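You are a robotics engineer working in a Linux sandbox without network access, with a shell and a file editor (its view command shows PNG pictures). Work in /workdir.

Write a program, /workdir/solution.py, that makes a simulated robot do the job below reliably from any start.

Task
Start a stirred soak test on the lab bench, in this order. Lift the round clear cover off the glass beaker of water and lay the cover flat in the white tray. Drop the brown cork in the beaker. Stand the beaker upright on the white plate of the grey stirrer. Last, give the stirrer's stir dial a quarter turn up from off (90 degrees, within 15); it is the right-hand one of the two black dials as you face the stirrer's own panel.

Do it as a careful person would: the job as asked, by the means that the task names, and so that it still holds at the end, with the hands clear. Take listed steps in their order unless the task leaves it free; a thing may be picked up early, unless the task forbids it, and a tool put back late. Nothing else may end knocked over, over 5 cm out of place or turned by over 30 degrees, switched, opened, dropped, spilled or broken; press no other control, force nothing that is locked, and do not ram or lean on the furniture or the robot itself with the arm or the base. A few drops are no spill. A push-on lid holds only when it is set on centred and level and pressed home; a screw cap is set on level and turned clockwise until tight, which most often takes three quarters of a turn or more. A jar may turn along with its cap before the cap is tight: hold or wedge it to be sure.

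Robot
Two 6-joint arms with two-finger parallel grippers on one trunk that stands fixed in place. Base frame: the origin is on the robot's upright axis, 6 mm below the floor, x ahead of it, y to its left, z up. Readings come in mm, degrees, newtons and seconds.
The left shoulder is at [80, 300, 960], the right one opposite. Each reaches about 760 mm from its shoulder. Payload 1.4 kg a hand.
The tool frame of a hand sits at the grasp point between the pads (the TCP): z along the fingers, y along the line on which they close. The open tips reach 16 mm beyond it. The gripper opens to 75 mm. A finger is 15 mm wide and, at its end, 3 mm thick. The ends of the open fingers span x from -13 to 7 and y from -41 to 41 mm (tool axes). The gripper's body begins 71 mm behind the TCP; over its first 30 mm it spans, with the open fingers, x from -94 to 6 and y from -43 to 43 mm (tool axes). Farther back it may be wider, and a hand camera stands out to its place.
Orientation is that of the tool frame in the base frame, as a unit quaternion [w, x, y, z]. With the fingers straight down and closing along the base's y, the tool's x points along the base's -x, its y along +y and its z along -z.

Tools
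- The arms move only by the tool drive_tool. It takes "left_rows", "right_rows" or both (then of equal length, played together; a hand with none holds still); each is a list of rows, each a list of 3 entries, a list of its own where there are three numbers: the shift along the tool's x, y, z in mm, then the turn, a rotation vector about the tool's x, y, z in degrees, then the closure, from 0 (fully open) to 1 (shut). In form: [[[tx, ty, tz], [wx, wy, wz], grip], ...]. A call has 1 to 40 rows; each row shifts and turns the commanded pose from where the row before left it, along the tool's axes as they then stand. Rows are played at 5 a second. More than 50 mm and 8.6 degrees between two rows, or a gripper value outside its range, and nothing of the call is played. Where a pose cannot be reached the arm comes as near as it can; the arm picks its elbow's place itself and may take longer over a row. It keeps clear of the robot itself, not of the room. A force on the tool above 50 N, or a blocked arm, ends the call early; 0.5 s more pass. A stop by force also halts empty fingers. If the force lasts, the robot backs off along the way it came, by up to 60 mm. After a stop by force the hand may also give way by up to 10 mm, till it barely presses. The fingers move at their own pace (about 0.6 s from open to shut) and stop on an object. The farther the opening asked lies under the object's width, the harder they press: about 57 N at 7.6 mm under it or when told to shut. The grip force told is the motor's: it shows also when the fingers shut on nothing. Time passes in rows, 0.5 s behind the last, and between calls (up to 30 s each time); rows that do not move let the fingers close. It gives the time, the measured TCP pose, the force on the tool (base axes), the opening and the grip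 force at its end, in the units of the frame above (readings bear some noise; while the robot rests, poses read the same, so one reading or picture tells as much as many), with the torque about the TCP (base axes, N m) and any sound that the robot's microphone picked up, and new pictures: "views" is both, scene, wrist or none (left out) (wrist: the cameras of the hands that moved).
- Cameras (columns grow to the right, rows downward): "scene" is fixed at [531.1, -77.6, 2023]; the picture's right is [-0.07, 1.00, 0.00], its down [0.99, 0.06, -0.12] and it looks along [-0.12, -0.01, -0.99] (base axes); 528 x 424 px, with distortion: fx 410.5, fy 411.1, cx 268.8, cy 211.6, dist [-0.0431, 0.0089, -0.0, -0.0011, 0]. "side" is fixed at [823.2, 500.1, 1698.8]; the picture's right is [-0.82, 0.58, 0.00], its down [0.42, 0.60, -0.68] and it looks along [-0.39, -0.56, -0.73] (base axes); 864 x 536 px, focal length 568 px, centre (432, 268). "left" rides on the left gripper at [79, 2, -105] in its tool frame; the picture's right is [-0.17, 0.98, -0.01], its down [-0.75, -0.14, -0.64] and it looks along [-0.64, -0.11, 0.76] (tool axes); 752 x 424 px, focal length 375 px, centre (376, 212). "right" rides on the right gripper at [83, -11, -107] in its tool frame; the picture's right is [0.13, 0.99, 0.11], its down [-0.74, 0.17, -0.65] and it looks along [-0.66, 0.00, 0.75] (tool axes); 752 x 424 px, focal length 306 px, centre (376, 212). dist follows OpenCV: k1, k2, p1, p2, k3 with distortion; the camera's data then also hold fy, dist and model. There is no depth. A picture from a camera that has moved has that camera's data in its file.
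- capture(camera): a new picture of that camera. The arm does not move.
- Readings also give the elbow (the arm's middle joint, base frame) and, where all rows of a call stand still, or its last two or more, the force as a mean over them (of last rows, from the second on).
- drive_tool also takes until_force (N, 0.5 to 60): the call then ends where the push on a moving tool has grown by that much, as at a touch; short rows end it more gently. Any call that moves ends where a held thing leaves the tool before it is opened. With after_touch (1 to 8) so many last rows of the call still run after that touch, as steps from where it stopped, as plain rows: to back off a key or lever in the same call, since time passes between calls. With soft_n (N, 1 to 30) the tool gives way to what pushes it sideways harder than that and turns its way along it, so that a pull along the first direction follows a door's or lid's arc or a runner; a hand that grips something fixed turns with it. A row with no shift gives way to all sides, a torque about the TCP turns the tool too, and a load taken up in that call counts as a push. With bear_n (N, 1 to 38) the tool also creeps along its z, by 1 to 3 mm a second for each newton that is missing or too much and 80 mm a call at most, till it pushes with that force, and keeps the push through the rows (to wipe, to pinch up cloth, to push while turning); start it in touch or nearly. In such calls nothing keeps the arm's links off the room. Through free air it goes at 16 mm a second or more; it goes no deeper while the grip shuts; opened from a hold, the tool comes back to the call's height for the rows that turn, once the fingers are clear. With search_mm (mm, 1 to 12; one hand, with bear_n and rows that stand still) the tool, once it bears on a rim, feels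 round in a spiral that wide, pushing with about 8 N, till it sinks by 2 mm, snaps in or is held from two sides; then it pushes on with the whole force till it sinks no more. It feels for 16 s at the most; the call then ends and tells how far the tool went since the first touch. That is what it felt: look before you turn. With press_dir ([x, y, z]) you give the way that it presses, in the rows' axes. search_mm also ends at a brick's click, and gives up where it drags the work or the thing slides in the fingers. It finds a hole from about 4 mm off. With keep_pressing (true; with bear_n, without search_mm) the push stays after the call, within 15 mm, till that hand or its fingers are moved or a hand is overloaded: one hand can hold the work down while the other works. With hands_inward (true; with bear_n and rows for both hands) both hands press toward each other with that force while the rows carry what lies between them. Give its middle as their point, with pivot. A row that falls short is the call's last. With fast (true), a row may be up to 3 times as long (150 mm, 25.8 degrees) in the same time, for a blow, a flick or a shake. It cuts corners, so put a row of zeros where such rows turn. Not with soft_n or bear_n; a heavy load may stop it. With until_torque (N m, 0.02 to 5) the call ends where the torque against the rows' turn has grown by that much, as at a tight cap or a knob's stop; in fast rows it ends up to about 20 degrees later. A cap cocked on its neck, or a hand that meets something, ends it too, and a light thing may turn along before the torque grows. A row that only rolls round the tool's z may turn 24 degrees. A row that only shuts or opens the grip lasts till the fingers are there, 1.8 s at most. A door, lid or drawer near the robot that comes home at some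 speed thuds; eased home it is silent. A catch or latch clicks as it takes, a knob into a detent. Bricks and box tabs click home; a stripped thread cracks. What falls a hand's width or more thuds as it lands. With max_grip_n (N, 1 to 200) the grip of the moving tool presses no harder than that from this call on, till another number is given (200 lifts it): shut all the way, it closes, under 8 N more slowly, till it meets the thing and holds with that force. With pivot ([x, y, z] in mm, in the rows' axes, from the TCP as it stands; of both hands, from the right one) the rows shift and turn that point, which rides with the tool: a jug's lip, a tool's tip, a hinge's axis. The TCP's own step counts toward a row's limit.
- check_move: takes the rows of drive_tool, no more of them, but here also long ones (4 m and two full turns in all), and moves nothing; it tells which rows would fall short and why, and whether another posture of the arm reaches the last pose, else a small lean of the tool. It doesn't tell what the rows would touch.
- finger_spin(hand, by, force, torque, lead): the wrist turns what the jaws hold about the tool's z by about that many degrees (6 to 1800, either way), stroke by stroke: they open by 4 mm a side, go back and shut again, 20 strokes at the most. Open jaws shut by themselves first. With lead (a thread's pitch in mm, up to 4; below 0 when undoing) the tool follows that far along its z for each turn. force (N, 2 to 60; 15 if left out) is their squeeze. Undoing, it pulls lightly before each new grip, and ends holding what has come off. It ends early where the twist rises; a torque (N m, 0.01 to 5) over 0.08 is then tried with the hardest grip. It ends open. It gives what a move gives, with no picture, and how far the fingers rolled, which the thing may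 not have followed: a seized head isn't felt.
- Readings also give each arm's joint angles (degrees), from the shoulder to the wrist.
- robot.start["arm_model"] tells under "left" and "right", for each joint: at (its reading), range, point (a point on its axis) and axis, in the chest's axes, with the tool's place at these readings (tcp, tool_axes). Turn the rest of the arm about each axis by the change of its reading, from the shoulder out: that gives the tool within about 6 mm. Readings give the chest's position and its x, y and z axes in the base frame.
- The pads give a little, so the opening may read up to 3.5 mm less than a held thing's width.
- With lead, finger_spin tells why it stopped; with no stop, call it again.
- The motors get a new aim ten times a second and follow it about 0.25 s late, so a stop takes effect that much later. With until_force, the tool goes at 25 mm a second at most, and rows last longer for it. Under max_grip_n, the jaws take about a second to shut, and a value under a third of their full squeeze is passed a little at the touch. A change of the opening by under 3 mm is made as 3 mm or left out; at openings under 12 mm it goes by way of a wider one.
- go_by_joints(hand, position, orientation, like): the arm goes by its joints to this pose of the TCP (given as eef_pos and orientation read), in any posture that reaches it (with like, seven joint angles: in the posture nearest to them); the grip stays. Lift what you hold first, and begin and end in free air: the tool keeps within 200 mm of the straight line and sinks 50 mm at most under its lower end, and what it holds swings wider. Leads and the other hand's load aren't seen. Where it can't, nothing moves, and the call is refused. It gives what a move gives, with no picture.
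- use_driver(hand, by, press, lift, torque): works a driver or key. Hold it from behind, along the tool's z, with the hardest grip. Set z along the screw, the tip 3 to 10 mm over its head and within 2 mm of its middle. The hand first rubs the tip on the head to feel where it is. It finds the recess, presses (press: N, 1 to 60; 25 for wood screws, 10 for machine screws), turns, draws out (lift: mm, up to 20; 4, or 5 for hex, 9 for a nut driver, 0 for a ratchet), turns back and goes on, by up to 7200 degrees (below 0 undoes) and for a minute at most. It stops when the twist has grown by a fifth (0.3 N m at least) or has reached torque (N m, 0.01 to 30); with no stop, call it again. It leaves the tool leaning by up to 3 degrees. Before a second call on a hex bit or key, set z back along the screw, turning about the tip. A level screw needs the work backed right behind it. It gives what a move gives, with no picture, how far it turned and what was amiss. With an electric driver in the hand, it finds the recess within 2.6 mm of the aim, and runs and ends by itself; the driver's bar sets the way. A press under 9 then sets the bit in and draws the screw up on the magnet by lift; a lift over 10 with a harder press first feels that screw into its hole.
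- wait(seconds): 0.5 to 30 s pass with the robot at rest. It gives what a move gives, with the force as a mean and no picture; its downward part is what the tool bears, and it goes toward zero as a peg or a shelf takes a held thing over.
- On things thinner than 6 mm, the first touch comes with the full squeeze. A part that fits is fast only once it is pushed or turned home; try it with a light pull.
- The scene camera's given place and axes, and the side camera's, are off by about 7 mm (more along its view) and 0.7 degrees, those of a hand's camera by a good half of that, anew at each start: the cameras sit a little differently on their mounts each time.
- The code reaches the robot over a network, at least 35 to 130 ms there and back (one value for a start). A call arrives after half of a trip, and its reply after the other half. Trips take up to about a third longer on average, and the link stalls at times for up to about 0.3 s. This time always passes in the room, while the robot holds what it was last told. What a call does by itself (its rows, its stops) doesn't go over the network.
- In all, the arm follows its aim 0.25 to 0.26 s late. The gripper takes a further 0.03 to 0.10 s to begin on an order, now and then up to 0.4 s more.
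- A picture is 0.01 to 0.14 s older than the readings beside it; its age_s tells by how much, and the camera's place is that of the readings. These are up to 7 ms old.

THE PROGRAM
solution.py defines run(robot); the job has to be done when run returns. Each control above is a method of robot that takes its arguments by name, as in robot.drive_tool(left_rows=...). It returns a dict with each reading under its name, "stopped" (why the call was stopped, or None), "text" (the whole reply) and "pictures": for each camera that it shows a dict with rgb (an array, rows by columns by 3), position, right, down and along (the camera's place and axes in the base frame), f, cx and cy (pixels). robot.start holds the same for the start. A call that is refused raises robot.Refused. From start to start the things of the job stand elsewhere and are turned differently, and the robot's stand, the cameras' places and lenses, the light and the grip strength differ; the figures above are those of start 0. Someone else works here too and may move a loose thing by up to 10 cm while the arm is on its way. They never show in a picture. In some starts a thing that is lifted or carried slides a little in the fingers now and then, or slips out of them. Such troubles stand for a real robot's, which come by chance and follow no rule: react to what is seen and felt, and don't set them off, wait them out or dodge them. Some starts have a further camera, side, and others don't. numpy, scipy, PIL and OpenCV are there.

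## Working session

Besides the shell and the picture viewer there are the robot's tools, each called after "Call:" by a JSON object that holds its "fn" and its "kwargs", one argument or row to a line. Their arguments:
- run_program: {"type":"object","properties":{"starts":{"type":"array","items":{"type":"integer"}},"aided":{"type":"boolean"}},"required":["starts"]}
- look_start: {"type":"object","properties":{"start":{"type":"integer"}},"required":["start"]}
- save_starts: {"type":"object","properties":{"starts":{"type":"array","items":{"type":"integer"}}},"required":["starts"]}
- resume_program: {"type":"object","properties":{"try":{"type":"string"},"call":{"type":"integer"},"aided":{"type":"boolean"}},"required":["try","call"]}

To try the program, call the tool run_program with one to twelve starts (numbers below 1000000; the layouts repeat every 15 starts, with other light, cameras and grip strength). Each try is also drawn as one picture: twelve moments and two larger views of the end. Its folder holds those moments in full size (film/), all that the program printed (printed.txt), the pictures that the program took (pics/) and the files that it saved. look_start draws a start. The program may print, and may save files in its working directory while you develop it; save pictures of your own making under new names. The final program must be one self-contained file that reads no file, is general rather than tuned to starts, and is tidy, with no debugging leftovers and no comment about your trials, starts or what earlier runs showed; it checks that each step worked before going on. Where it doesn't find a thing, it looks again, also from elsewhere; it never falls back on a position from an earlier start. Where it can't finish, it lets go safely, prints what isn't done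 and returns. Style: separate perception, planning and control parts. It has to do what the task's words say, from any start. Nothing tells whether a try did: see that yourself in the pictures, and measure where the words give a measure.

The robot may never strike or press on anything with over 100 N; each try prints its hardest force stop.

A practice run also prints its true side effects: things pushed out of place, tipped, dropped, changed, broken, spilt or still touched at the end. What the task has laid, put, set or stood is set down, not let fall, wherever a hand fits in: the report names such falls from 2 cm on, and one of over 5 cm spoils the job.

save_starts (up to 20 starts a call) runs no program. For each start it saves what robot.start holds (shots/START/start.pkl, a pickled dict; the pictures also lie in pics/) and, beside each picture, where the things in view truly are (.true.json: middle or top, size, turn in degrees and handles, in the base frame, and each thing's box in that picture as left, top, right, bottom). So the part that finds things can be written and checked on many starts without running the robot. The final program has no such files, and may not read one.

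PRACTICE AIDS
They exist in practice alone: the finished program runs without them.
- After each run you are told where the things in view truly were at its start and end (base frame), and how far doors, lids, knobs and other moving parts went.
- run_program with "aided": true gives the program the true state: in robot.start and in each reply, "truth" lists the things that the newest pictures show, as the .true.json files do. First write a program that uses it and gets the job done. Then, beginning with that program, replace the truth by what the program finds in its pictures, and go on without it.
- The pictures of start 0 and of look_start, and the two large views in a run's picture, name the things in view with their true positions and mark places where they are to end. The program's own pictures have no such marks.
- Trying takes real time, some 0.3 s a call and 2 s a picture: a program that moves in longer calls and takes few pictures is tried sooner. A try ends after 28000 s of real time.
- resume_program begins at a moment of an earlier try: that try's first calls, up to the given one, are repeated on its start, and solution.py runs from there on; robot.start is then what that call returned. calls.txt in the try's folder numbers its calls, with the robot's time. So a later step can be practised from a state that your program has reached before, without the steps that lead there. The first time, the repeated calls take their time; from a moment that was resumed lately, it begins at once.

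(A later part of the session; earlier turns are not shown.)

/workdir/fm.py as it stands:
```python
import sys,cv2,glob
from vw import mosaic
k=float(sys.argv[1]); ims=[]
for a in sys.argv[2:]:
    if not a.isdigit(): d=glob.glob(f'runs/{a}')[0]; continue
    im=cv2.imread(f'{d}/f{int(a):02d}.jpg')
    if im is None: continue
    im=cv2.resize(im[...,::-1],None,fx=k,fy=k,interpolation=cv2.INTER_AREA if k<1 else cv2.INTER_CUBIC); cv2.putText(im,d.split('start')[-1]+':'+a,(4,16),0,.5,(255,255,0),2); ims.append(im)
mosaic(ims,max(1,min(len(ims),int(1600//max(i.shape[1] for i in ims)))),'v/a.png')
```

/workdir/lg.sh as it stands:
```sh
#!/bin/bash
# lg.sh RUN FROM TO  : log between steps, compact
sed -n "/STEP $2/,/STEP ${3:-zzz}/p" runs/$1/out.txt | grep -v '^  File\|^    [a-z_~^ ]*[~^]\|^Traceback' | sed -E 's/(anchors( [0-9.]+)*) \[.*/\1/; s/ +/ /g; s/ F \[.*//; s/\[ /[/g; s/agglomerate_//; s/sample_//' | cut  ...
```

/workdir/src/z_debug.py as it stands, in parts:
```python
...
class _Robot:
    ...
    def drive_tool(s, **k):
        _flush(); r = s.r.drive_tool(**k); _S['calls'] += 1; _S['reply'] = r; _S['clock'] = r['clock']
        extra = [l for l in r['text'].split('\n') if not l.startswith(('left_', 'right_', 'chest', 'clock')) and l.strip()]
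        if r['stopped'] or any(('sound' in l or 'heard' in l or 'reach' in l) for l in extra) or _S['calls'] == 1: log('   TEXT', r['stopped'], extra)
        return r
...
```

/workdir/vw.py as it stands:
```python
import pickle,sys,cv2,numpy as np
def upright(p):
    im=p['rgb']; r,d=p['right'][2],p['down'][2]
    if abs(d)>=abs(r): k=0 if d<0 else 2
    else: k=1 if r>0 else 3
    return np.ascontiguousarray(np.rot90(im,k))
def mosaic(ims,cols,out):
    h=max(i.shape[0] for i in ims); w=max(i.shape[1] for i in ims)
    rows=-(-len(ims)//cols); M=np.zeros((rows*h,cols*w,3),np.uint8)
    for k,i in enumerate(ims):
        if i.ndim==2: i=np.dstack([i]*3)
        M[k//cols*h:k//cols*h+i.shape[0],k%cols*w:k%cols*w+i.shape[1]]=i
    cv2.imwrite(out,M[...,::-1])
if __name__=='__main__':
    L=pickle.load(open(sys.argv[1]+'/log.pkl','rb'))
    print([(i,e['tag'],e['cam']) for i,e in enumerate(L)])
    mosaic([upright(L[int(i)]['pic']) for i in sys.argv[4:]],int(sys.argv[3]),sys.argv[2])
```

Call:
{"fn": "run_program", "kwargs": {
  "starts": [62,64,65,67,70,73],
  "aided": true
}}

```text
start 62: the program ran to its end; ended at 811 s after 302 calls; force stops 0; side effects: beaker tipped; spilled 48 ml or g; something was spilt; picture: runs/018_start62/film.png
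truly, at the start (base frame, mm): sample pot lid middle [651.0, 130.0, 923.0], turned -167.0 degrees; white weighing tray top [611.0, -62.0, 836.0], turned 180.0 degrees; agglomerate cork middle [546.0, 491.0, 843.0], turned -174.0 degrees; lab beaker middle [653.0, 130.0, 876.0], turned -167.0 degrees; plate top [674.0, 312.0, 925.0], turned -84.0 degrees; stirrer plate stir dial middle [532.0, 256.0, 878.0], turned to 0.0 degrees (shut 0.0, open 180.0); stirrer plate heat dial middle [524.0, 339.0, 878.0], turned to 270.0 degrees (shut 270.0, open 0.0); stirrer plate middle [659.0, 310.0, 879.0], turned -84.0 degrees; water jug middle [681.0, -223.0, 904.0], turned -79.0 degrees; soak jar middle [624.0, -517.0, 888.0], turned -107.0 degrees; weighing tray middle [611.0, -62.0, 847.0], turned 180.0 degrees; lab bottle middle [531.0, 630.0, 891.0], turned -110.0 degrees; cap middle [531.0, 630.0, 944.0], turned -110.0 degrees; wet bench left drawer middle [604.0, 585.0, 726.0], slid to 0.0 (shut 0.0, open 310.0); soak jar middle [734.0, -516.0, 888.0], turned -132.0 degrees; wet bench right drawer middle [662.0, -1.0, 726.0], slid to -0.0 (shut 0.0, open 310.0)
truly, at the end (base frame, mm): sample pot lid middle [615.0, -59.0, 838.0], turned 179.0 degrees; white weighing tray top [611.0, -62.0, 836.0], turned 180.0 degrees; agglomerate cork middle [707.0, 199.0, 845.0], turned -12.0 degrees; lab beaker middle [690.0, 143.0, 863.0], turned 164.0 degrees; plate top [674.0, 312.0, 925.0], turned -84.0 degrees; stirrer plate stir dial middle [532.0, 256.0, 878.0], turned to 0.0 degrees (shut 0.0, open 180.0); stirrer plate heat dial middle [524.0, 339.0, 878.0], turned to 270.0 degrees (shut 270.0, open 0.0)
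truly, parts that move: stirrer plate stir dial turns from 0 (shut) to 180 (open) degrees: 0 at the start, 0 to 0 on the way, 0 at the end; stirrer plate heat dial turns from 270 (shut) to 0 (open) degrees: 270 at the start, 270 to 270 on the way, 270 at the end; wet bench left drawer slides from 0 (shut) to 310 (open) mm: 0 at the start, 0 to 0 on the way, 0 at the end; wet bench right drawer slides from 0 (shut) to 310 (open) mm: -0 at the start, -0 to -0 on the way, -0 at the end; lab balance tare button slides from 0 (shut) to 2 (open) mm: -0 at the start, -0 to -0 on the way, -0 at the end; lab balance side door slides from 0 (shut) to 101 (open) mm: 0 at the start, 0 to 0 on the way, 0 at the end
Setback: the left arm stopped short (the held thing left the tool)
Setback: the cork isn't in the beaker
Setback: the left arm stopped short (stopped in row 7 (left hand): the held thing left the tool; the commanded pose is now the measured one)
Setback: the beaker is nowhere to be seen
Setback: the beaker is nowhere to be seen
Setback: the beaker is nowhere to be seen
Setback: the beaker is nowhere to be seen
Setback: the beaker is nowhere to be seen
Not done: stand the beaker on the stirrer, turn the stir dial, clear the hands

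start 64: the program ran to its end; ended at 511 s after 240 calls; force stops 0; side effects: none; picture: runs/018_start64/film.png
truly, at the start (base frame, mm): sample pot lid middle [618.0, 82.0, 898.0], turned -167.0 degrees; white weighing tray top [582.0, -172.0, 812.0], turned -9.0 degrees; agglomerate cork middle [548.0, 425.0, 819.0], turned -179.0 degrees; lab beaker middle [620.0, 82.0, 852.0], turned -167.0 degrees; plate top [659.0, 266.0, 901.0], turned -79.0 degrees; stirrer plate stir dial middle [525.0, 199.0, 854.0], turned to 0.0 degrees (shut 0.0, open 180.0); stirrer plate heat dial middle [509.0, 281.0, 854.0], turned to 270.0 degrees (shut 270.0, open 0.0); water jug middle [601.0, -368.0, 874.0], turned -56.0 degrees; weighing tray middle [582.0, -172.0, 822.0], turned -9.0 degrees; stirrer plate middle [645.0, 264.0, 854.0], turned -79.0 degrees; lab bottle middle [532.0, 558.0, 875.0], turned -141.0 degrees; cap middle [532.0, 558.0, 935.0], turned -141.0 degrees; soak jar middle [560.0, -562.0, 855.0], turned -61.0 degrees; wet bench left drawer middle [613.0, 514.0, 703.0], slid to 0.0 (shut 0.0, open 307.0); wet bench right drawer middle [625.0, -69.0, 703.0], slid to 0.0 (shut 0.0, open 307.0); soak jar middle [659.0, -577.0, 855.0], turned -72.0 degrees
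truly, at the end (base frame, mm): sample pot lid middle [612.0, -164.0, 814.0], turned 172.0 degrees; white weighing tray top [582.0, -172.0, 812.0], turned -9.0 degrees; agglomerate cork middle [523.0, 425.0, 828.0], turned -101.0 degrees; lab beaker middle [621.0, 83.0, 852.0], turned -167.0 degrees; plate top [659.0, 266.0, 901.0], turned -79.0 degrees; stirrer plate stir dial middle [525.0, 199.0, 854.0], turned to 0.0 degrees (shut 0.0, open 180.0); stirrer plate heat dial middle [509.0, 281.0, 854.0], turned to 270.0 degrees (shut 270.0, open 0.0); cap middle [532.0, 558.0, 935.0], turned -141.0 degrees; water jug middle [601.0, -368.0, 874.0], turned -56.0 degrees
truly, parts that move: stirrer plate stir dial turns from 0 (shut) to 180 (open) degrees: 0 at the start, 0 to 0 on the way, 0 at the end; stirrer plate heat dial turns from 270 (shut) to 0 (open) degrees: 270 at the start, 270 to 270 on the way, 270 at the end; wet bench left drawer slides from 0 (shut) to 307 (open) mm: 0 at the start, 0 to 0 on the way, 0 at the end; wet bench right drawer slides from 0 (shut) to 307 (open) mm: 0 at the start, 0 to 0 on the way, 0 at the end; lab balance tare button slides from 0 (shut) to 2 (open) mm: -0 at the start, -0 to -0 on the way, -0 at the end; lab balance side door slides from 0 (shut) to 100 (open) mm: 0 at the start, 0 to 0 on the way, 0 at the end
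Setback: the right arm stopped short (the held thing left the tool)
Setback: the left arm stopped short (the held thing left the tool)
Setback: the cork is nowhere to be seen
Setback: the cork is nowhere to be seen
Setback: the cork is nowhere to be seen
Setback: the cork is nowhere to be seen
Setback: the cork is nowhere to be seen
Not done: drop the cork in the beaker, stand the beaker on the stirrer, turn the stir dial, clear the hands

start 65: the program ran to its end; ended at 346 s after 168 calls; force stops 0; side effects: none; picture: runs/018_start65/film.png
truly, at the start (base frame, mm): sample pot lid middle [506.0, -473.0, 941.0], turned 152.0 degrees; white weighing tray top [354.0, -518.0, 851.0], turned -43.0 degrees; agglomerate cork middle [704.0, -159.0, 859.0], turned 136.0 degrees; lab beaker middle [508.0, -474.0, 893.0], turned 152.0 degrees; plate top [659.0, -365.0, 944.0], turned -153.0 degrees; stirrer plate stir dial middle [553.0, -250.0, 895.0], turned to 0.0 degrees (shut 0.0, open 180.0); water jug middle [215.0, -689.0, 915.0], turned -128.0 degrees; weighing tray middle [354.0, -518.0, 861.0], turned -43.0 degrees; wet bench right drawer middle [395.0, -574.0, 739.0], slid to 0.0 (shut 0.0, open 318.0); lab balance tare button middle [428.0, -814.0, 906.0], slid to -0.0 (shut 0.0, open 2.0); soak jar middle [-27.0, -885.0, 899.0], turned -179.0 degrees
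truly, at the end (base frame, mm): sample pot lid middle [357.0, -521.0, 854.0], turned 96.0 degrees; white weighing tray top [354.0, -518.0, 851.0], turned -43.0 degrees; agglomerate cork middle [669.0, -362.0, 969.0], turned -160.0 degrees; lab beaker middle [665.0, -365.0, 989.0], turned -172.0 degrees; plate top [659.0, -365.0, 944.0], turned -153.0 degrees; stirrer plate stir dial middle [552.0, -251.0, 895.0], turned to 89.8 degrees (shut 0.0, open 180.0); weighing tray middle [354.0, -518.0, 861.0], turned -43.0 degrees; water jug middle [215.0, -689.0, 915.0], turned -128.0 degrees
truly, parts that move: stirrer plate stir dial turns from 0 (shut) to 180 (open) degrees: 0 at the start, 0 to 89.8 on the way, 89.8 at the end; wet bench right drawer slides from 0 (shut) to 318 (open) mm: 0 at the start, 0 to 0 on the way, 0 at the end; lab balance tare button slides from 0 (shut) to 2 (open) mm: -0 at the start, -0 to -0 on the way, -0 at the end; stirrer plate heat dial turns from 270 (shut) to 0 (open) degrees: 270 at the start, 270 to 270 on the way, 270 at the end; lab balance side door slides from 0 (shut) to 104 (open) mm: 0 at the start, 0 to 0 on the way, 0 at the end; wet bench left drawer slides from 0 (shut) to 318 (open) mm: 0 at the start, 0 to 0 on the way, 0 at the end
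Setback: the right arm stopped short (the held thing left the tool)
Setback: the cork isn't in the beaker
Setback: the beaker slid down in the fingers
The soak test is running.

start 67: the program ran to its end; ended at 391 s after 177 calls; force stops 0; side effects: none; picture: runs/018_start67/film.png
truly, at the start (base frame, mm): sample pot lid middle [621.0, -50.0, 1018.0], turned -177.0 degrees; white weighing tray top [613.0, -276.0, 919.0], turned 155.0 degrees; agglomerate cork middle [518.0, 356.0, 928.0], turned -176.0 degrees; lab beaker middle [623.0, -50.0, 965.0], turned -177.0 degrees; plate top [656.0, 160.0, 1020.0], turned -82.0 degrees; stirrer plate stir dial middle [500.0, 92.0, 967.0], turned to 0.0 degrees (shut 0.0, open 180.0); stirrer plate heat dial middle [487.0, 185.0, 967.0], turned to 270.0 degrees (shut 270.0, open 0.0); lab bottle middle [493.0, 523.0, 991.0], turned -125.0 degrees; weighing tray middle [613.0, -276.0, 930.0], turned 155.0 degrees; wet bench left drawer middle [587.0, 460.0, 797.0], slid to 0.0 (shut 0.0, open 348.0); cap middle [493.0, 523.0, 1059.0], turned -125.0 degrees; wet bench right drawer middle [629.0, -199.0, 797.0], slid to 0.0 (shut 0.0, open 348.0); stirrer plate middle [640.0, 158.0, 968.0], turned -82.0 degrees; water jug middle [641.0, -474.0, 988.0], turned -118.0 degrees
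truly, at the end (base frame, mm): sample pot lid middle [620.0, -277.0, 922.0], turned 163.0 degrees; white weighing tray top [613.0, -276.0, 919.0], turned 155.0 degrees; agglomerate cork middle [654.0, 162.0, 1048.0], turned -25.0 degrees; lab beaker middle [653.0, 159.0, 1070.0], turned 179.0 degrees; plate top [656.0, 160.0, 1020.0], turned -82.0 degrees; stirrer plate stir dial middle [500.0, 91.0, 967.0], turned to 89.9 degrees (shut 0.0, open 180.0); stirrer plate heat dial middle [487.0, 185.0, 967.0], turned to 270.0 degrees (shut 270.0, open 0.0); cap middle [493.0, 523.0, 1059.0], turned -125.0 degrees; lab bottle middle [493.0, 523.0, 991.0], turned -125.0 degrees; weighing tray middle [613.0, -276.0, 930.0], turned 155.0 degrees; stirrer plate middle [640.0, 158.0, 968.0], turned -82.0 degrees
truly, parts that move: stirrer plate stir dial turns from 0 (shut) to 180 (open) degrees: 0 at the start, 0 to 89.9 on the way, 89.9 at the end; stirrer plate heat dial turns from 270 (shut) to 0 (open) degrees: 270 at the start, 270 to 270 on the way, 270 at the end; wet bench left drawer slides from 0 (shut) to 348 (open) mm: 0 at the start, 0 to 0 on the way, 0 at the end; wet bench right drawer slides from 0 (shut) to 348 (open) mm: 0 at the start, 0 to 0 on the way, 0 at the end; lab balance tare button slides from 0 (shut) to 2 (open) mm: -0 at the start, -0 to -0 on the way, -0 at the end; lab balance side door slides from 0 (shut) to 113 (open) mm: 0 at the start, 0 to 0 on the way, 0 at the end
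Setback: the left arm stopped short (the held thing left the tool)
Setback: the cork isn't in the beaker
Setback: the beaker slid down in the fingers
The soak test is running.

start 70: the program ran to its end; ended at 350 s after 154 calls; force stops 0; side effects: none; picture: runs/018_start70/film.png
truly, at the start (base frame, mm): sample pot lid middle [636.0, 12.0, 948.0], turned 164.0 degrees; white weighing tray top [610.0, -145.0, 858.0], turned 1.0 degrees; agglomerate cork middle [582.0, 372.0, 865.0], turned 176.0 degrees; lab beaker middle [638.0, 11.0, 899.0], turned 164.0 degrees; plate top [689.0, 195.0, 950.0], turned -84.0 degrees; stirrer plate stir dial middle [543.0, 135.0, 901.0], turned to 0.0 degrees (shut 0.0, open 180.0); stirrer plate heat dial middle [534.0, 222.0, 901.0], turned to 270.0 degrees (shut 270.0, open 0.0); water jug middle [540.0, -456.0, 923.0], turned -49.0 degrees; weighing tray middle [610.0, -145.0, 869.0], turned 1.0 degrees; stirrer plate middle [674.0, 193.0, 902.0], turned -84.0 degrees; wet bench right drawer middle [620.0, -148.0, 744.0], slid to -0.0 (shut 0.0, open 320.0); lab bottle middle [587.0, 531.0, 917.0], turned -69.0 degrees; cap middle [587.0, 531.0, 973.0], turned -69.0 degrees; wet bench left drawer middle [657.0, 460.0, 744.0], slid to 0.0 (shut 0.0, open 320.0); soak jar middle [499.0, -659.0, 905.0], turned -80.0 degrees; lab balance tare button middle [803.0, -309.0, 913.0], slid to -0.0 (shut 0.0, open 2.0)
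truly, at the end (base frame, mm): sample pot lid middle [610.0, -144.0, 860.0], turned 152.0 degrees; white weighing tray top [610.0, -145.0, 858.0], turned 1.0 degrees; agglomerate cork middle [679.0, 197.0, 976.0], turned 141.0 degrees; lab beaker middle [684.0, 194.0, 996.0], turned 153.0 degrees; plate top [689.0, 195.0, 950.0], turned -84.0 degrees; stirrer plate stir dial middle [543.0, 135.0, 901.0], turned to 90.1 degrees (shut 0.0, open 180.0); stirrer plate heat dial middle [534.0, 222.0, 901.0], turned to 270.0 degrees (shut 270.0, open 0.0); water jug middle [540.0, -456.0, 923.0], turned -49.0 degrees; cap middle [587.0, 531.0, 973.0], turned -69.0 degrees
truly, parts that move: stirrer plate stir dial turns from 0 (shut) to 180 (open) degrees: 0 at the start, 0 to 90.3 on the way, 90.1 at the end; stirrer plate heat dial turns from 270 (shut) to 0 (open) degrees: 270 at the start, 270 to 270 on the way, 270 at the end; wet bench right drawer slides from 0 (shut) to 320 (open) mm: -0 at the start, -0 to -0 on the way, -0 at the end; wet bench left drawer slides from 0 (shut) to 320 (open) mm: 0 at the start, 0 to 0 on the way, 0 at the end; lab balance tare button slides from 0 (shut) to 2 (open) mm: -0 at the start, -0 to -0 on the way, -0 at the end; lab balance side door slides from 0 (shut) to 104 (open) mm: 0 at the start, 0 to 0 on the way, 0 at the end
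Setback: the right arm stopped short (the held thing left the tool)
Setback: the left arm stopped short (the held thing left the tool)
Setback: the cork isn't in the beaker
The soak test is running.

start 73: the program ran to its end; ended at 320 s after 147 calls; force stops 0; side effects: none; picture: runs/018_start73/film.png
truly, at the start (base frame, mm): sample pot lid middle [648.0, -3.0, 953.0], turned -171.0 degrees; white weighing tray top [613.0, -185.0, 862.0], turned -102.0 degrees; agglomerate cork middle [552.0, 353.0, 869.0], turned -176.0 degrees; lab beaker middle [650.0, -3.0, 904.0], turned -171.0 degrees; plate top [675.0, 190.0, 955.0], turned -82.0 degrees; stirrer plate stir dial middle [530.0, 127.0, 906.0], turned to 0.0 degrees (shut 0.0, open 180.0); stirrer plate heat dial middle [518.0, 214.0, 906.0], turned to 270.0 degrees (shut 270.0, open 0.0); weighing tray middle [613.0, -185.0, 873.0], turned -102.0 degrees; water jug middle [631.0, -388.0, 937.0], turned -72.0 degrees; lab bottle middle [542.0, 516.0, 929.0], turned -89.0 degrees; cap middle [542.0, 516.0, 993.0], turned -89.0 degrees; stirrer plate middle [661.0, 188.0, 907.0], turned -82.0 degrees; wet bench left drawer middle [615.0, 451.0, 747.0], slid to 0.0 (shut 0.0, open 323.0); wet bench right drawer middle [659.0, -162.0, 747.0], slid to -0.0 (shut 0.0, open 323.0); sponge middle [542.0, 699.0, 874.0]
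truly, at the end (base frame, mm): sample pot lid middle [620.0, -187.0, 864.0], turned 156.0 degrees; white weighing tray top [613.0, -185.0, 862.0], turned -102.0 degrees; agglomerate cork middle [684.0, 188.0, 981.0], turned 160.0 degrees; lab beaker middle [680.0, 190.0, 1002.0], turned -174.0 degrees; plate top [675.0, 190.0, 955.0], turned -82.0 degrees; stirrer plate stir dial middle [530.0, 127.0, 906.0], turned to 90.1 degrees (shut 0.0, open 180.0); stirrer plate heat dial middle [518.0, 214.0, 906.0], turned to 270.0 degrees (shut 270.0, open 0.0); cap middle [542.0, 516.0, 993.0], turned -89.0 degrees; lab bottle middle [542.0, 516.0, 929.0], turned -89.0 degrees; water jug middle [631.0, -388.0, 937.0], turned -72.0 degrees
truly, parts that move: stirrer plate stir dial turns from 0 (shut) to 180 (open) degrees: 0 at the start, 0 to 90.2 on the way, 90.1 at the end; stirrer plate heat dial turns from 270 (shut) to 0 (open) degrees: 270 at the start, 270 to 270 on the way, 270 at the end; wet bench left drawer slides from 0 (shut) to 323 (open) mm: 0 at the start, 0 to 0 on the way, 0 at the end; wet bench right drawer slides from 0 (shut) to 323 (open) mm: -0 at the start, -0 to -0 on the way, -0 at the end; lab balance tare button slides from 0 (shut) to 2 (open) mm: -0 at the start, -0 to -0 on the way, -0 at the end; lab balance side door slides from 0 (shut) to 105 (open) mm: 0 at the start, 0 to 0 on the way, 0 at the end
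Setback: the left arm stopped short (the held thing left the tool)
Setback: the cork isn't in the beaker
The soak test is running.
```

```bash
cd /workdir && W=150 ./lg.sh 018_start62 move_beaker regroup | head -40; for s in 65 67 70 73; do echo == $s; grep -A9 'INJECT slide' runs/018_start$s/out.txt | grep 'INJECT\|seen' | sed -E 's/ +/ /g' | cut -c1-170; done
```

```text
STEP move_beaker call 99 real 357
 PLAN carry the beaker left c9 y20 p34 r0 0.0s
 PLAN carry the beaker left c9 y20 p34 r0 0.0s
 l GRIP 75.0 -> 75.2 0.0 shift [0. 0. 0.]
 l n5 at [561.8 127. 945.1] miss [0.8 0.1 2.6]
 PIC 34 left call 102 t 223
 anchors 0.92 0.88
 seen beaker True 0.58 0.62 0.62 bench [645.9 133.1 833.8] tilt 0.0 moved [0. -0.1 -0. ] in tool [17. 0.1 138.2] dia 65.3
 l n7 at [613.1 130.7 904.5] miss [-1.3 0.1 -0.2]
 PIC 35 left call 104 t 226
 anchors 0.92 0.74
 seen beaker True 0.62 0.64 0.64 bench [645.9 133. 834. ] tilt 0.0 moved [0.1 0.1 -0. ] in tool [38.5 1.5 67.1] dia 65.2
 l n3 at [624.9 131.7 898.4] miss [0.5 0.1 0.3]
 l n2 at [632.3 132.5 891.2] miss [-0.5 0.3 -1.3]
 l n2 at [639.2 132.2 889.1] miss [-0.1 -0.5 1.1]
 l n1 at [642.1 132.1 884.4] miss [-0.5 -0.7 -1.3]
 PIC 36 left call 109 t 231
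 anchors 0.73 0.84
 seen beaker True 0.63 0.63 0.63 bench [646. 133. 834.] tilt 0.0 moved [0.1 -0. -0. ] in tool [39.2 0.7 31.4] dia 65.1
 l GRIP 0.0 -> 64.0 60.0 shift [0.2 0.1 0.2]
 INJECT slide 15
 l n5 at [639.9 132.7 890.5] miss [-2.4 0.8 -11.8]
 l n3 at [638. 133.8 891.9] miss [-4.2 2. -10.3]
 l n3 at [640.5 130.6 901.9] miss [-1.8 -1.2 -0.4]
 PIC 37 left call 115 t 241 cork [654, 126, 868] 90 lab_beaker [653, 130, 888] 0
 anchors 0.47
 seen beaker True 0.67 0.67 0.62 0.68 0.67 0.65 0.33 left [644.3 129.9 847.6] tilt 1.6 moved [0.4 -1.1 -3.6] in tool [42.2 -0.4 33.6] dia 65.1
 PLAN set the beaker down left c0 y0 p33 r1 0.0s
 TEXT stopped in row 7 (left hand): the held thing left the tool; the commanded pose is now the measured one ["left joints allow a turn about the tool
 SETBACK the left arm stopped short (stopped in row 7 (left hand): the held thing left the tool; the commanded pose is now the measured one)
STEP regroup call 116 real 442
== 65
 INJECT slide 17
 seen beaker True 0.72 right [ 505.2 -467.8 852.9] tilt 1.5 moved [ 2.3 2.1 -8.9] in tool [51.2 1.6 39. ] dia 67.6
== 67
 INJECT slide 19
 seen beaker True 0.55 0.59 0.41 0.73 0.73 0.72 0.53 left [619.4 -53.4 918.6] tilt 2.3 moved [ -0.2 -0.1 -15.4] in tool [61.3 -0.3 40.8] dia 73.2
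== 70
 INJECT slide 15
 seen beaker True 0.74 left [638.3 10.4 860.8] tilt 1.7 moved [ 0.1 -0.2 -5.4] in tool [51.3 -0. 32.8] dia 67.3
== 73
 INJECT slide 17
 seen beaker True 0.68 0.66 0.14 0.65 0.69 0.70 0.40 left [644.9 -1.3 861.4] tilt 1.1 moved [-0.7 -3. -8.8] in tool [50.6 -0.9 36.1] dia 68.2
```

```bash
cd /workdir && grep 'TEXT stopped' runs/018_start62/out.txt | cut -c100-400; grep -A6 'STEP regroup call 116' runs/018_start62/out.txt | cut -c1-160; sed -n 108,119p runs/018_start62/calls.txt | tr '\n' ';'; python3 fm.py 0.7 '018*62' 36 37 '018*70' $(grep -A6 'INJECT slide' runs/018_start70/out.txt | grep PIC | head -1 | awk '{print $2}')
```

```text
easured one ["left joints allow a turn about the tool's z of: [130.0, -100.0]", 'stopped in row 7 (left hand): the held thing left the tool; the commanded pose is now the measured one']
STEP regroup call 116 real 442
    l GRIP 0.0 -> 0.0 45.7 shift [-0.3  0.  -0.5] F [-3.1, 0.9, -2.0]
  PLAN draw back left c0 y18 p32 r-1 0.0s
    l n7 at [ 603.1  153.  1079. ] miss [ 2.1  0.  15.7] F [ 5.2 -1.4  2.5] [ 20.  26.  69.  24. 109.  12.]
    l n17 at [ 252.5  301.1 1140.6] miss [-1.6 -1.8  0.7] F [ 0.9 -1.5  1. ] [ -0. -26.  88.  82.  89.   0.]
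    zero left [-0.5 -0.1  0.4 -0.1 -0.2 -0.3] [-0.3 -0.4  0.8 -0.  -0.  -0.5] None
    l GRIP 75.0 -> 75.2 0.0 shift [-0.3 -0.2  0. ] F [1.5, 0.7, 3.0]
108 231.1 s drive_tool;109 231.1 s capture;110 233.7 s drive_tool;111 236.8 s drive_tool;112 238.6 s drive_tool;113 239.9 s drive_tool;114 241.3 s drive_tool;115 241.3 s capture;116 244.9 s drive_tool;117 246.2 s drive_tool;118 248.4 s drive_tool;119 252.6 s drive_tool;
```

View /workdir/v/a.png

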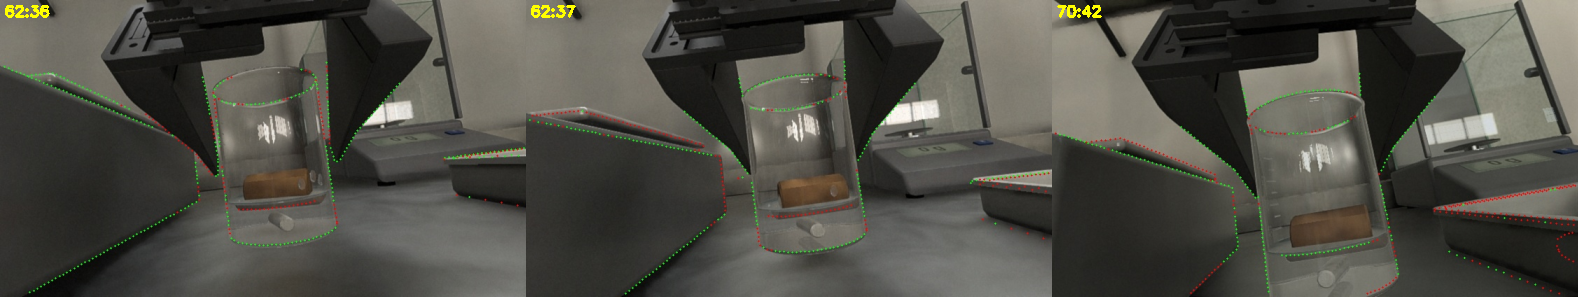

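```bash
cd /workdir && cat > solution.py <<'E'
import numpy as np
from scipy.spatial.transform import Rotation
def run(robot):
    r=robot.drive_tool(left_rows=[[[0,0,0],[0,0,0],1]])
    R=Rotation.from_quat(np.roll(r['left_orientation'],-1)).as_matrix()
    for i in range(7):
        r=robot.drive_tool(left_rows=[[(R[2]*20).tolist(),[0,0,0],1]],views='wrist')
        print(r['clock'],r['left_eef_pos'],r['left_opening'],r['left_gripper_force'],r['stopped'],[(t['centre'],t.get('tilt')) for t in r.get('truth') or [] if t['name']=='lab beaker'])
        if r['stopped']: break
E
```

```text
(no output)
```

Call:
{"fn": "resume_program", "kwargs": {
  "try": "018_start62",
  "call": 115,
  "aided": true
}}

```text
start 62: the program ran to its end; ended at 246 s after 5 calls; force stops 0; side effects: beaker tipped; spilled 48 ml or g; something was spilt; picture: runs/019_start62/film.png
truly, at the start (base frame, mm): sample pot lid middle [651.0, 130.0, 923.0], turned -167.0 degrees; white weighing tray top [611.0, -62.0, 836.0], turned 180.0 degrees; agglomerate cork middle [546.0, 491.0, 843.0], turned -174.0 degrees; lab beaker middle [653.0, 130.0, 876.0], turned -167.0 degrees; plate top [674.0, 312.0, 925.0], turned -84.0 degrees; stirrer plate stir dial middle [532.0, 256.0, 878.0], turned to 0.0 degrees (shut 0.0, open 180.0); stirrer plate heat dial middle [524.0, 339.0, 878.0], turned to 270.0 degrees (shut 270.0, open 0.0); stirrer plate middle [659.0, 310.0, 879.0], turned -84.0 degrees; water jug middle [681.0, -223.0, 904.0], turned -79.0 degrees; soak jar middle [624.0, -517.0, 888.0], turned -107.0 degrees; weighing tray middle [611.0, -62.0, 847.0], turned 180.0 degrees; lab bottle middle [531.0, 630.0, 891.0], turned -110.0 degrees; cap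 middle [531.0, 630.0, 944.0], turned -110.0 degrees; wet bench left drawer middle [604.0, 585.0, 726.0], slid to 0.0 (shut 0.0, open 310.0); soak jar middle [734.0, -516.0, 888.0], turned -132.0 degrees; wet bench right drawer middle [662.0, -1.0, 726.0], slid to -0.0 (shut 0.0, open 310.0)
truly, at the end (base frame, mm): sample pot lid middle [615.0, -59.0, 838.0], turned 179.0 degrees; white weighing tray top [611.0, -62.0, 836.0], turned 180.0 degrees; agglomerate cork middle [879.0, 209.0, 843.0], turned -158.0 degrees; lab beaker middle [704.0, 153.0, 863.0], turned 104.0 degrees; plate top [674.0, 312.0, 925.0], turned -84.0 degrees; stirrer plate stir dial middle [532.0, 256.0, 878.0], turned to 0.0 degrees (shut 0.0, open 180.0); stirrer plate middle [659.0, 310.0, 879.0], turned -84.0 degrees; weighing tray middle [611.0, -62.0, 847.0], turned 180.0 degrees; stirrer plate heat dial middle [524.0, 339.0, 878.0], turned to 270.0 degrees (shut 270.0, open 0.0); wet bench right drawer middle [662.0, -1.0, 726.0], slid to -0.0 (shut 0.0, open 310.0); lab balance tare button middle [861.0, -127.0, 889.0], slid to -0.0 (shut 0.0, open 2.0); water jug middle [681.0, -223.0, 904.0], turned -79.0 degrees; balance pan middle [956.0, -66.0, 919.0], turned -36.0 degrees; lab balance side door middle [976.0, -154.0, 1011.0], slid to 0.0 (shut 0.0, open 101.0)
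truly, parts that move: stirrer plate stir dial turns from 0 (shut) to 180 (open) degrees: 0 at the start, 0 to 0 on the way, 0 at the end; stirrer plate heat dial turns from 270 (shut) to 0 (open) degrees: 270 at the start, 270 to 270 on the way, 270 at the end; wet bench left drawer slides from 0 (shut) to 310 (open) mm: 0 at the start, 0 to 0 on the way, 0 at the end; wet bench right drawer slides from 0 (shut) to 310 (open) mm: -0 at the start, -0 to -0 on the way, -0 at the end; lab balance tare button slides from 0 (shut) to 2 (open) mm: -0 at the start, -0 to -0 on the way, -0 at the end; lab balance side door slides from 0 (shut) to 101 (open) mm: 0 at the start, 0 to 0 on the way, 0 at the end
242.8 [647.3, 127.5, 930.2] 63.6 59.5 None [([655.0, 129.0, 912.0], 1)]
243.6 [646.3, 127.4, 948.1] 63.6 60.3 None [([654.0, 130.0, 930.0], 1)]
244.3 [645.9, 127.7, 968.2] 64.4 0.2 None [([653.0, 130.0, 929.0], 1)]
245.7 [651.8, 127.2, 998.2] 0.0 45.9 stopped in row 1 (left hand): the held thing left the tool; the commanded pose is now the measured one [([704.0, 153.0, 863.0], 89)]
```

```bash
cd /workdir && ls && cat mk.sh && wc -l src/*.py && ./mk.sh final && wc -l solution.py
```

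```text
cal.py
cal2.py
cal3.py
cal4.py
cal5.py
cal6.py
cal7.py
cams.pkl
dev.py
dry.py
ed.py
ev.py
fm.py
inj_move.py
inj_slip.py
lg.sh
mk.sh
ov.py
pics
pm.py
runs
sh.pkl
shots
solution.py
src
start0
t1.py
t10.py
t11.py
t12.py
t13.py
t14.py
t15.py
t16.py
t17.py
t18.py
t19.py
t2.py
t20.py
t21.py
t22.py
t23.py
t24.py
t3.py
t4.py
t5.py
t6.py
t7.py
t8.py
t9.py
tr.py
v
v1_solution.py
vw.py
#!/bin/bash
# ./mk.sh -> dev build, ./mk.sh final -> clean build
cd /workdir; python3 - "$1" <<'P'
import glob,sys
parts=[open(f).read().strip('\n') for f in sorted(glob.glob('src/[a-h]_*.py'))]
if sys.argv[1]!='final': parts.append(open('src/z_debug.py').read().strip('\n'))
if sys.argv[1].endswith('.py'): parts.append(open(sys.argv[1]).read())
src='\n\n\n'.join(parts)+'\n'; compile(src,'solution.py','exec'); open('solution.py','w').write(src); print(len(src.split('\n')),'lines')
P
   211 src/a_geom.py
   250 src/b_fit.py
   338 src/c_world.py
   281 src/d_find.py
   317 src/e_plan.py
   137 src/f_control.py
   268 src/g_job.py
    69 src/kin.py
    21 src/x1.py
    38 src/x2.py
    13 src/x3.py
    44 src/xarm.py
    81 src/z_debug.py
  2068 total
1813 lines
1812 solution.py
```

```bash
cd /workdir && cat src/g_job.py
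```

```text
# ======================================================================================================
# The job's steps
# ======================================================================================================

DIAL_GOAL, DIAL_TOLERANCE = 90.0, 8.0
ATTEMPTS = 6
LEAST_HOLD = 1.5  # fingers shut closer than this are empty
SAFE_GRIP = 28.0  # a beaker that slides till it is held closer to its rim than this is gripped anew
HOLDERS = {"tray": ("bench",), "beaker": ("bench", "plate"), "cover": ("beaker", "tray", "bench", "plate"),
           "cork": ("bench", "tray", "plate")}
LOOKOUTS = [[-80, -200, 0], [-100, 200, 0], [-200, 0, 0], [-80, -420, 0]]  # in the stirrer's frame


class Job:
    """Each step looks where its things are, acts, and looks again; it raises a Setback if it didn't work."""

    def __init__(self, robot):
        self.world = World(robot.start)
        self.eyes = Eyes(robot, self.world)
        self.arms = {hand: Arm(robot, self.world, hand) for hand in HANDS}
        self.lined_up, self.troubles = set(), (Setback, robot.Refused)

    def take_arm(self, hand):
        """An arm to work with, its errors measured and the other one out of the way."""
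        arm = self.arms[hand]
        for other in self.arms.values():
            if other is not arm:
                other.park()
        if hand not in self.lined_up:
            arm.travel(plan_vantage(self.world, self.world.pose("stirrer")([-80, 0, 80]), [hand]).stops[0])
            if not self.eyes.follow(self.eyes.view(hand), "stirrer"):
                raise Setback(f"the {hand} camera doesn't see the stirrer")
            self.lined_up.add(hand)
        return arm

    def overview(self, point=None):
        """Views from the fixed cameras and the hands, one of which first goes to look at a point if one is given."""
        hands = [hand for hand in HANDS if not self.world.load(hand)]
        if point is not None:
            plan = plan_vantage(self.world, point, hands)
            arm, hands = self.take_arm(plan.hand), [plan.hand]
            arm.travel(plan.stops[0])
            arm.grip(FULL_OPENING)
        return [self.eyes.view(source) for source in self.eyes.fixed + hands]

    def locate(self, name, holders, views):
        """Find a thing in some views, best near its last place; failing that, look closely there and along the bench."""
        world, eyes = self.world, self.eyes
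        last = [world.pose(name).p] if name in world.holder else []
        if any(eyes.find(views, name, holders, place, LIKELY) for place in last) or eyes.find(views, name, holders):
            return
        for place in last + list(world.pose("stirrer")(LOOKOUTS)):
            with suppress(Setback):
                views = self.overview(place)
                if eyes.find(views, name, holders) or eyes.find(views, name, holders, place, LIKELY):
                    return
        raise Setback(f"the {name} is nowhere to be seen")

    def look(self, arm, name=None):
        """Update the hand's load and a thing from the hand's camera."""
        view, load = self.eyes.view(arm.hand), self.world.load(arm.hand)
        if load:
            self.eyes.follow(view, load)
            if arm.opening < LEAST_HOLD:
                raise Setback(f"the {load} has left the fingers")
        if name not in (None, "stirrer") and not self.eyes.follow(view, name):
            raise Setback(f"the {name} isn't where it was")

    def approach(self, name, planner, opening=None):
        """Take a hand through a plan's stops, planning anew if the thing or the hand's load has moved.

        Returns the arm, and the plan's poses as they lie after the last look.
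        """
        world = self.world
        for _ in range(8):
            plan = planner(world)
            fresh = plan.hand not in self.lined_up
            arm = self.take_arm(plan.hand)
            if fresh:
                continue
            if opening:
                arm.grip(opening)
            target, hold, poses = world.pose(name), world.hold(arm.hand), plan.stops + plan.poses
            for index, move in enumerate([arm.travel, arm.slide][:len(plan.stops)]):
                move(poses[index])
                self.look(arm, name)
                shift, slip = world.pose(name) @ target.inverse(), hold @ world.hold(arm.hand).inverse()
                poses = [shift @ pose @ slip for pose in plan.stops + plan.poses]
                change = plan.poses[0].inverse() @ poses[len(plan.stops)]
                if norm(change.p) > 12 or norm(spin_of(change.R)) > 6:
                    break
            else:
                return arm, poses[len(plan.stops):]
        raise Setback(f"the {name} doesn't stay put")

    def survey(self):
        world, eyes = self.world, self.eyes
        for arm in self.arms.values():
            arm.rise()
        views = [eyes.view(camera) for camera in eyes.fixed]
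        for name in ("stirrer", "edge"):
            if not any(eyes.find([view], name) for view in views):
                raise Setback(f"the {name} is nowhere to be seen")
        views = self.overview()
        world.holder["cover"] = "beaker"
        world.belief.set("cover", np.zeros(6), [1, 1, 0, 0, 0, 0])
        for name in ("beaker", "tray", "cork"):
            self.locate(name, ["bench"], views)
        world.belief.loosen("tray", [5, 5, 1, 10, 10, 0])
        world.clutter = clutter_map(world, views[0])

    def uncover(self):
        world = self.world
        if world.holder["cover"] == "tray":
            return
        if world.holder["cover"] not in HANDS:
            arm, (pinch, lifted) = self.approach("beaker", plan_pinch, PINCH_OPENING)
            arm.creep(pinch, [3.0, 2.0, 1.0])
            arm.take("cover", LEAST_HOLD)
            arm.slide(lifted)
            self.look(arm, "beaker")
        arm, (touch, lowered, away) = self.approach("tray", plan_lay)
        arm.slide(touch + 10 * UP)
        arm.settle(touch, 3.0)
        arm.grip(LAY_OPENING)
        world.put("cover", "tray", world.middle("tray"), 8.0)
        arm.slide(lowered, stride=5)
        arm.slide(away, stride=5)
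        self.look(arm, "cover")

    def drop_cork(self):
        world = self.world
        if world.holder["cork"] not in HANDS:
            arm, (grasp, *away) = self.approach("cork", plan_cork_grasp, CORK_OPENING)
            arm.creep(grasp, [2.0, 3.0, 2.0])
            arm.take("cork", CORK_RADIUS)
            arm.slide(*away)
            self.look(arm)
        arm, (release, above, away) = self.approach("beaker", plan_drop)
        arm.slide(above)
        arm.settle(release, 3.0)
        arm.grip(CORK_OPENING)
        del world.holder["cork"]
        arm.slide(above, away)

    def add_cork(self):
        if "cork" in self.world.holder:
            self.drop_cork()
        views = self.overview(self.world.pose("beaker").p)
        if not self.eyes.follow(views[-1], "beaker"):
            raise Setback("the beaker isn't where it was")
        if not cork_is_afloat(views):
            self.locate("cork", HOLDERS["cork"], views)
            raise Setback("the cork isn't in the beaker")

    def carry_beaker(self, holder, place):
        """Stand the beaker on a holder, at a place that is given in the stirrer's frame."""
        world = self.world
        if world.holder["beaker"] not in HANDS:
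            arm, (grasp, *_) = self.approach("beaker", lambda now: plan_beaker_grasp(now, now.pose("stirrer")(place)), FULL_OPENING)
            arm.settle(grasp.advanced(-22), [4.0, 0.7, 4.0])
            arm.creep(grasp, [3.0, 1.0, 1.5])
            self.look(arm, "beaker")
            arm.take("beaker", 2 * BEAKER_RADIUS * world.scale("beaker") - 8)
            gripped = world.seat("beaker").local(arm.tool.p)[2]
            arm.slide(arm.taken_at + 18 * UP, stride=4)
            arm.settle(arm.taken_at + 18 * UP, 5.0)
            self.look(arm)
            if world.seat("beaker").local(arm.tool.p)[2] > max(gripped + 6, -SAFE_GRIP):
                self.stand_beaker(arm, "bench", arm.tool + (world.level() - world.pose("beaker").p[2]) * UP)
                raise Setback("the beaker slid down in the fingers")
        arm, (stand, _) = self.approach("stirrer", lambda now: plan_set_down(now, now.pose("stirrer")(place)))
        arm.slide(stand + 6 * UP, stride=5)
        self.stand_beaker(arm, holder, stand)

    def stand_beaker(self, arm, holder, pose):
        arm.unload(pose)
        arm.grip(FULL_OPENING)
        self.world.put("beaker", holder, self.world.pose("beaker").p, 3.0)
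        arm.slide(arm.tool.advanced(-70), stride=5)
        self.look(arm, "beaker")

    def move_beaker(self):
        world = self.world
        if world.holder["beaker"] == "bench" and not can_carry(world, world.middle("plate")):
            self.carry_beaker("bench", world.pose("stirrer").local(plan_relay(world)))
        if world.holder["beaker"] != "plate":
            self.carry_beaker("plate", world.pose("stirrer").local(world.middle("plate")))

    def turn_dial(self):
        world = self.world
        for _ in range(4):
            arm, (grasp, *swing, away) = self.approach("stirrer", lambda now: plan_dial(now, DIAL_GOAL), DIAL_OPENING)
            planned = world.belief["dial"][0]
            if not self.eyes.read_dial(self.eyes.view(arm.hand)):
                raise Setback("the stir dial isn't where it was")
            if abs(world.belief["dial"][0] - planned) > DIAL_TOLERANCE:
                continue
            arm.creep(grasp, [1.5, 1.5, 1.0])
            arm.grip(0)
            arm.slide(*swing)
            arm.grip(DIAL_OPENING)
            world.belief.set("dial", [DIAL_GOAL], 20.0)
            arm.slide(away)
            if self.eyes.read_dial(self.eyes.view(arm.hand)) and abs(world.belief["dial"][0] - DIAL_GOAL) < DIAL_TOLERANCE:
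                return
        raise Setback("the stir dial doesn't stand at a quarter turn")

    def finish(self):
        for arm in self.arms.values():
            arm.park()

    def regroup(self):
        """After a setback: free the hands, unless they hold something, and find the things again."""
        world = self.world
        for hand, arm in self.arms.items():
            load = world.load(hand)
            if arm.closure == 1:
                arm.grip(0 if load else arm.opening + 15)
            if load and arm.opening < LEAST_HOLD:
                world.put(load, "bench", world.pose(load).p, 0.0)
                if load == "cork":
                    del world.holder[load]
            arm.back_off()
            if not world.load(hand):
                arm.park()
                arm.grip(FULL_OPENING)
        views = self.overview()
        self.eyes.follow(views[0], "stirrer")
        for name, holders in HOLDERS.items():
            if world.holder.get(name) in holders:
                self.locate(name, holders, views)

    def persist(self, step):
        """Try a step until it works. Tells whether it did."""
        for attempt in range(ATTEMPTS):
            try:
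                if attempt and step != self.survey:
                    self.regroup()
                step()
                return True
            except self.troubles as trouble:
                print(f"Setback: {trouble}")
        return False

    def give_up(self):
        """Put what is held back where it was taken, and clear the hands."""
        for hand, arm in self.arms.items():
            with suppress(*self.troubles):
                if self.world.load(hand):
                    arm.travel(arm.taken_at + 40 * UP)
                    arm.unload(arm.taken_at)
                    del self.world.holder[self.world.load(hand)]
                arm.grip(arm.opening + 15)
                arm.back_off()
                arm.park()


def run(robot):
    job = Job(robot)
    steps = {"find the things": job.survey, "lay the cover in the tray": job.uncover, "drop the cork in the beaker": job.add_cork,
             "stand the beaker on the stirrer": job.move_beaker, "turn the stir dial": job.turn_dial, "clear the hands": job.finish}
    for index, step in enumerate(steps.values()):
        if not job.persist(step):
            job.give_up()
            print("Not done:", ", ".join(list(steps)[index:]))
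            return
    print("The soak test is running.")
```

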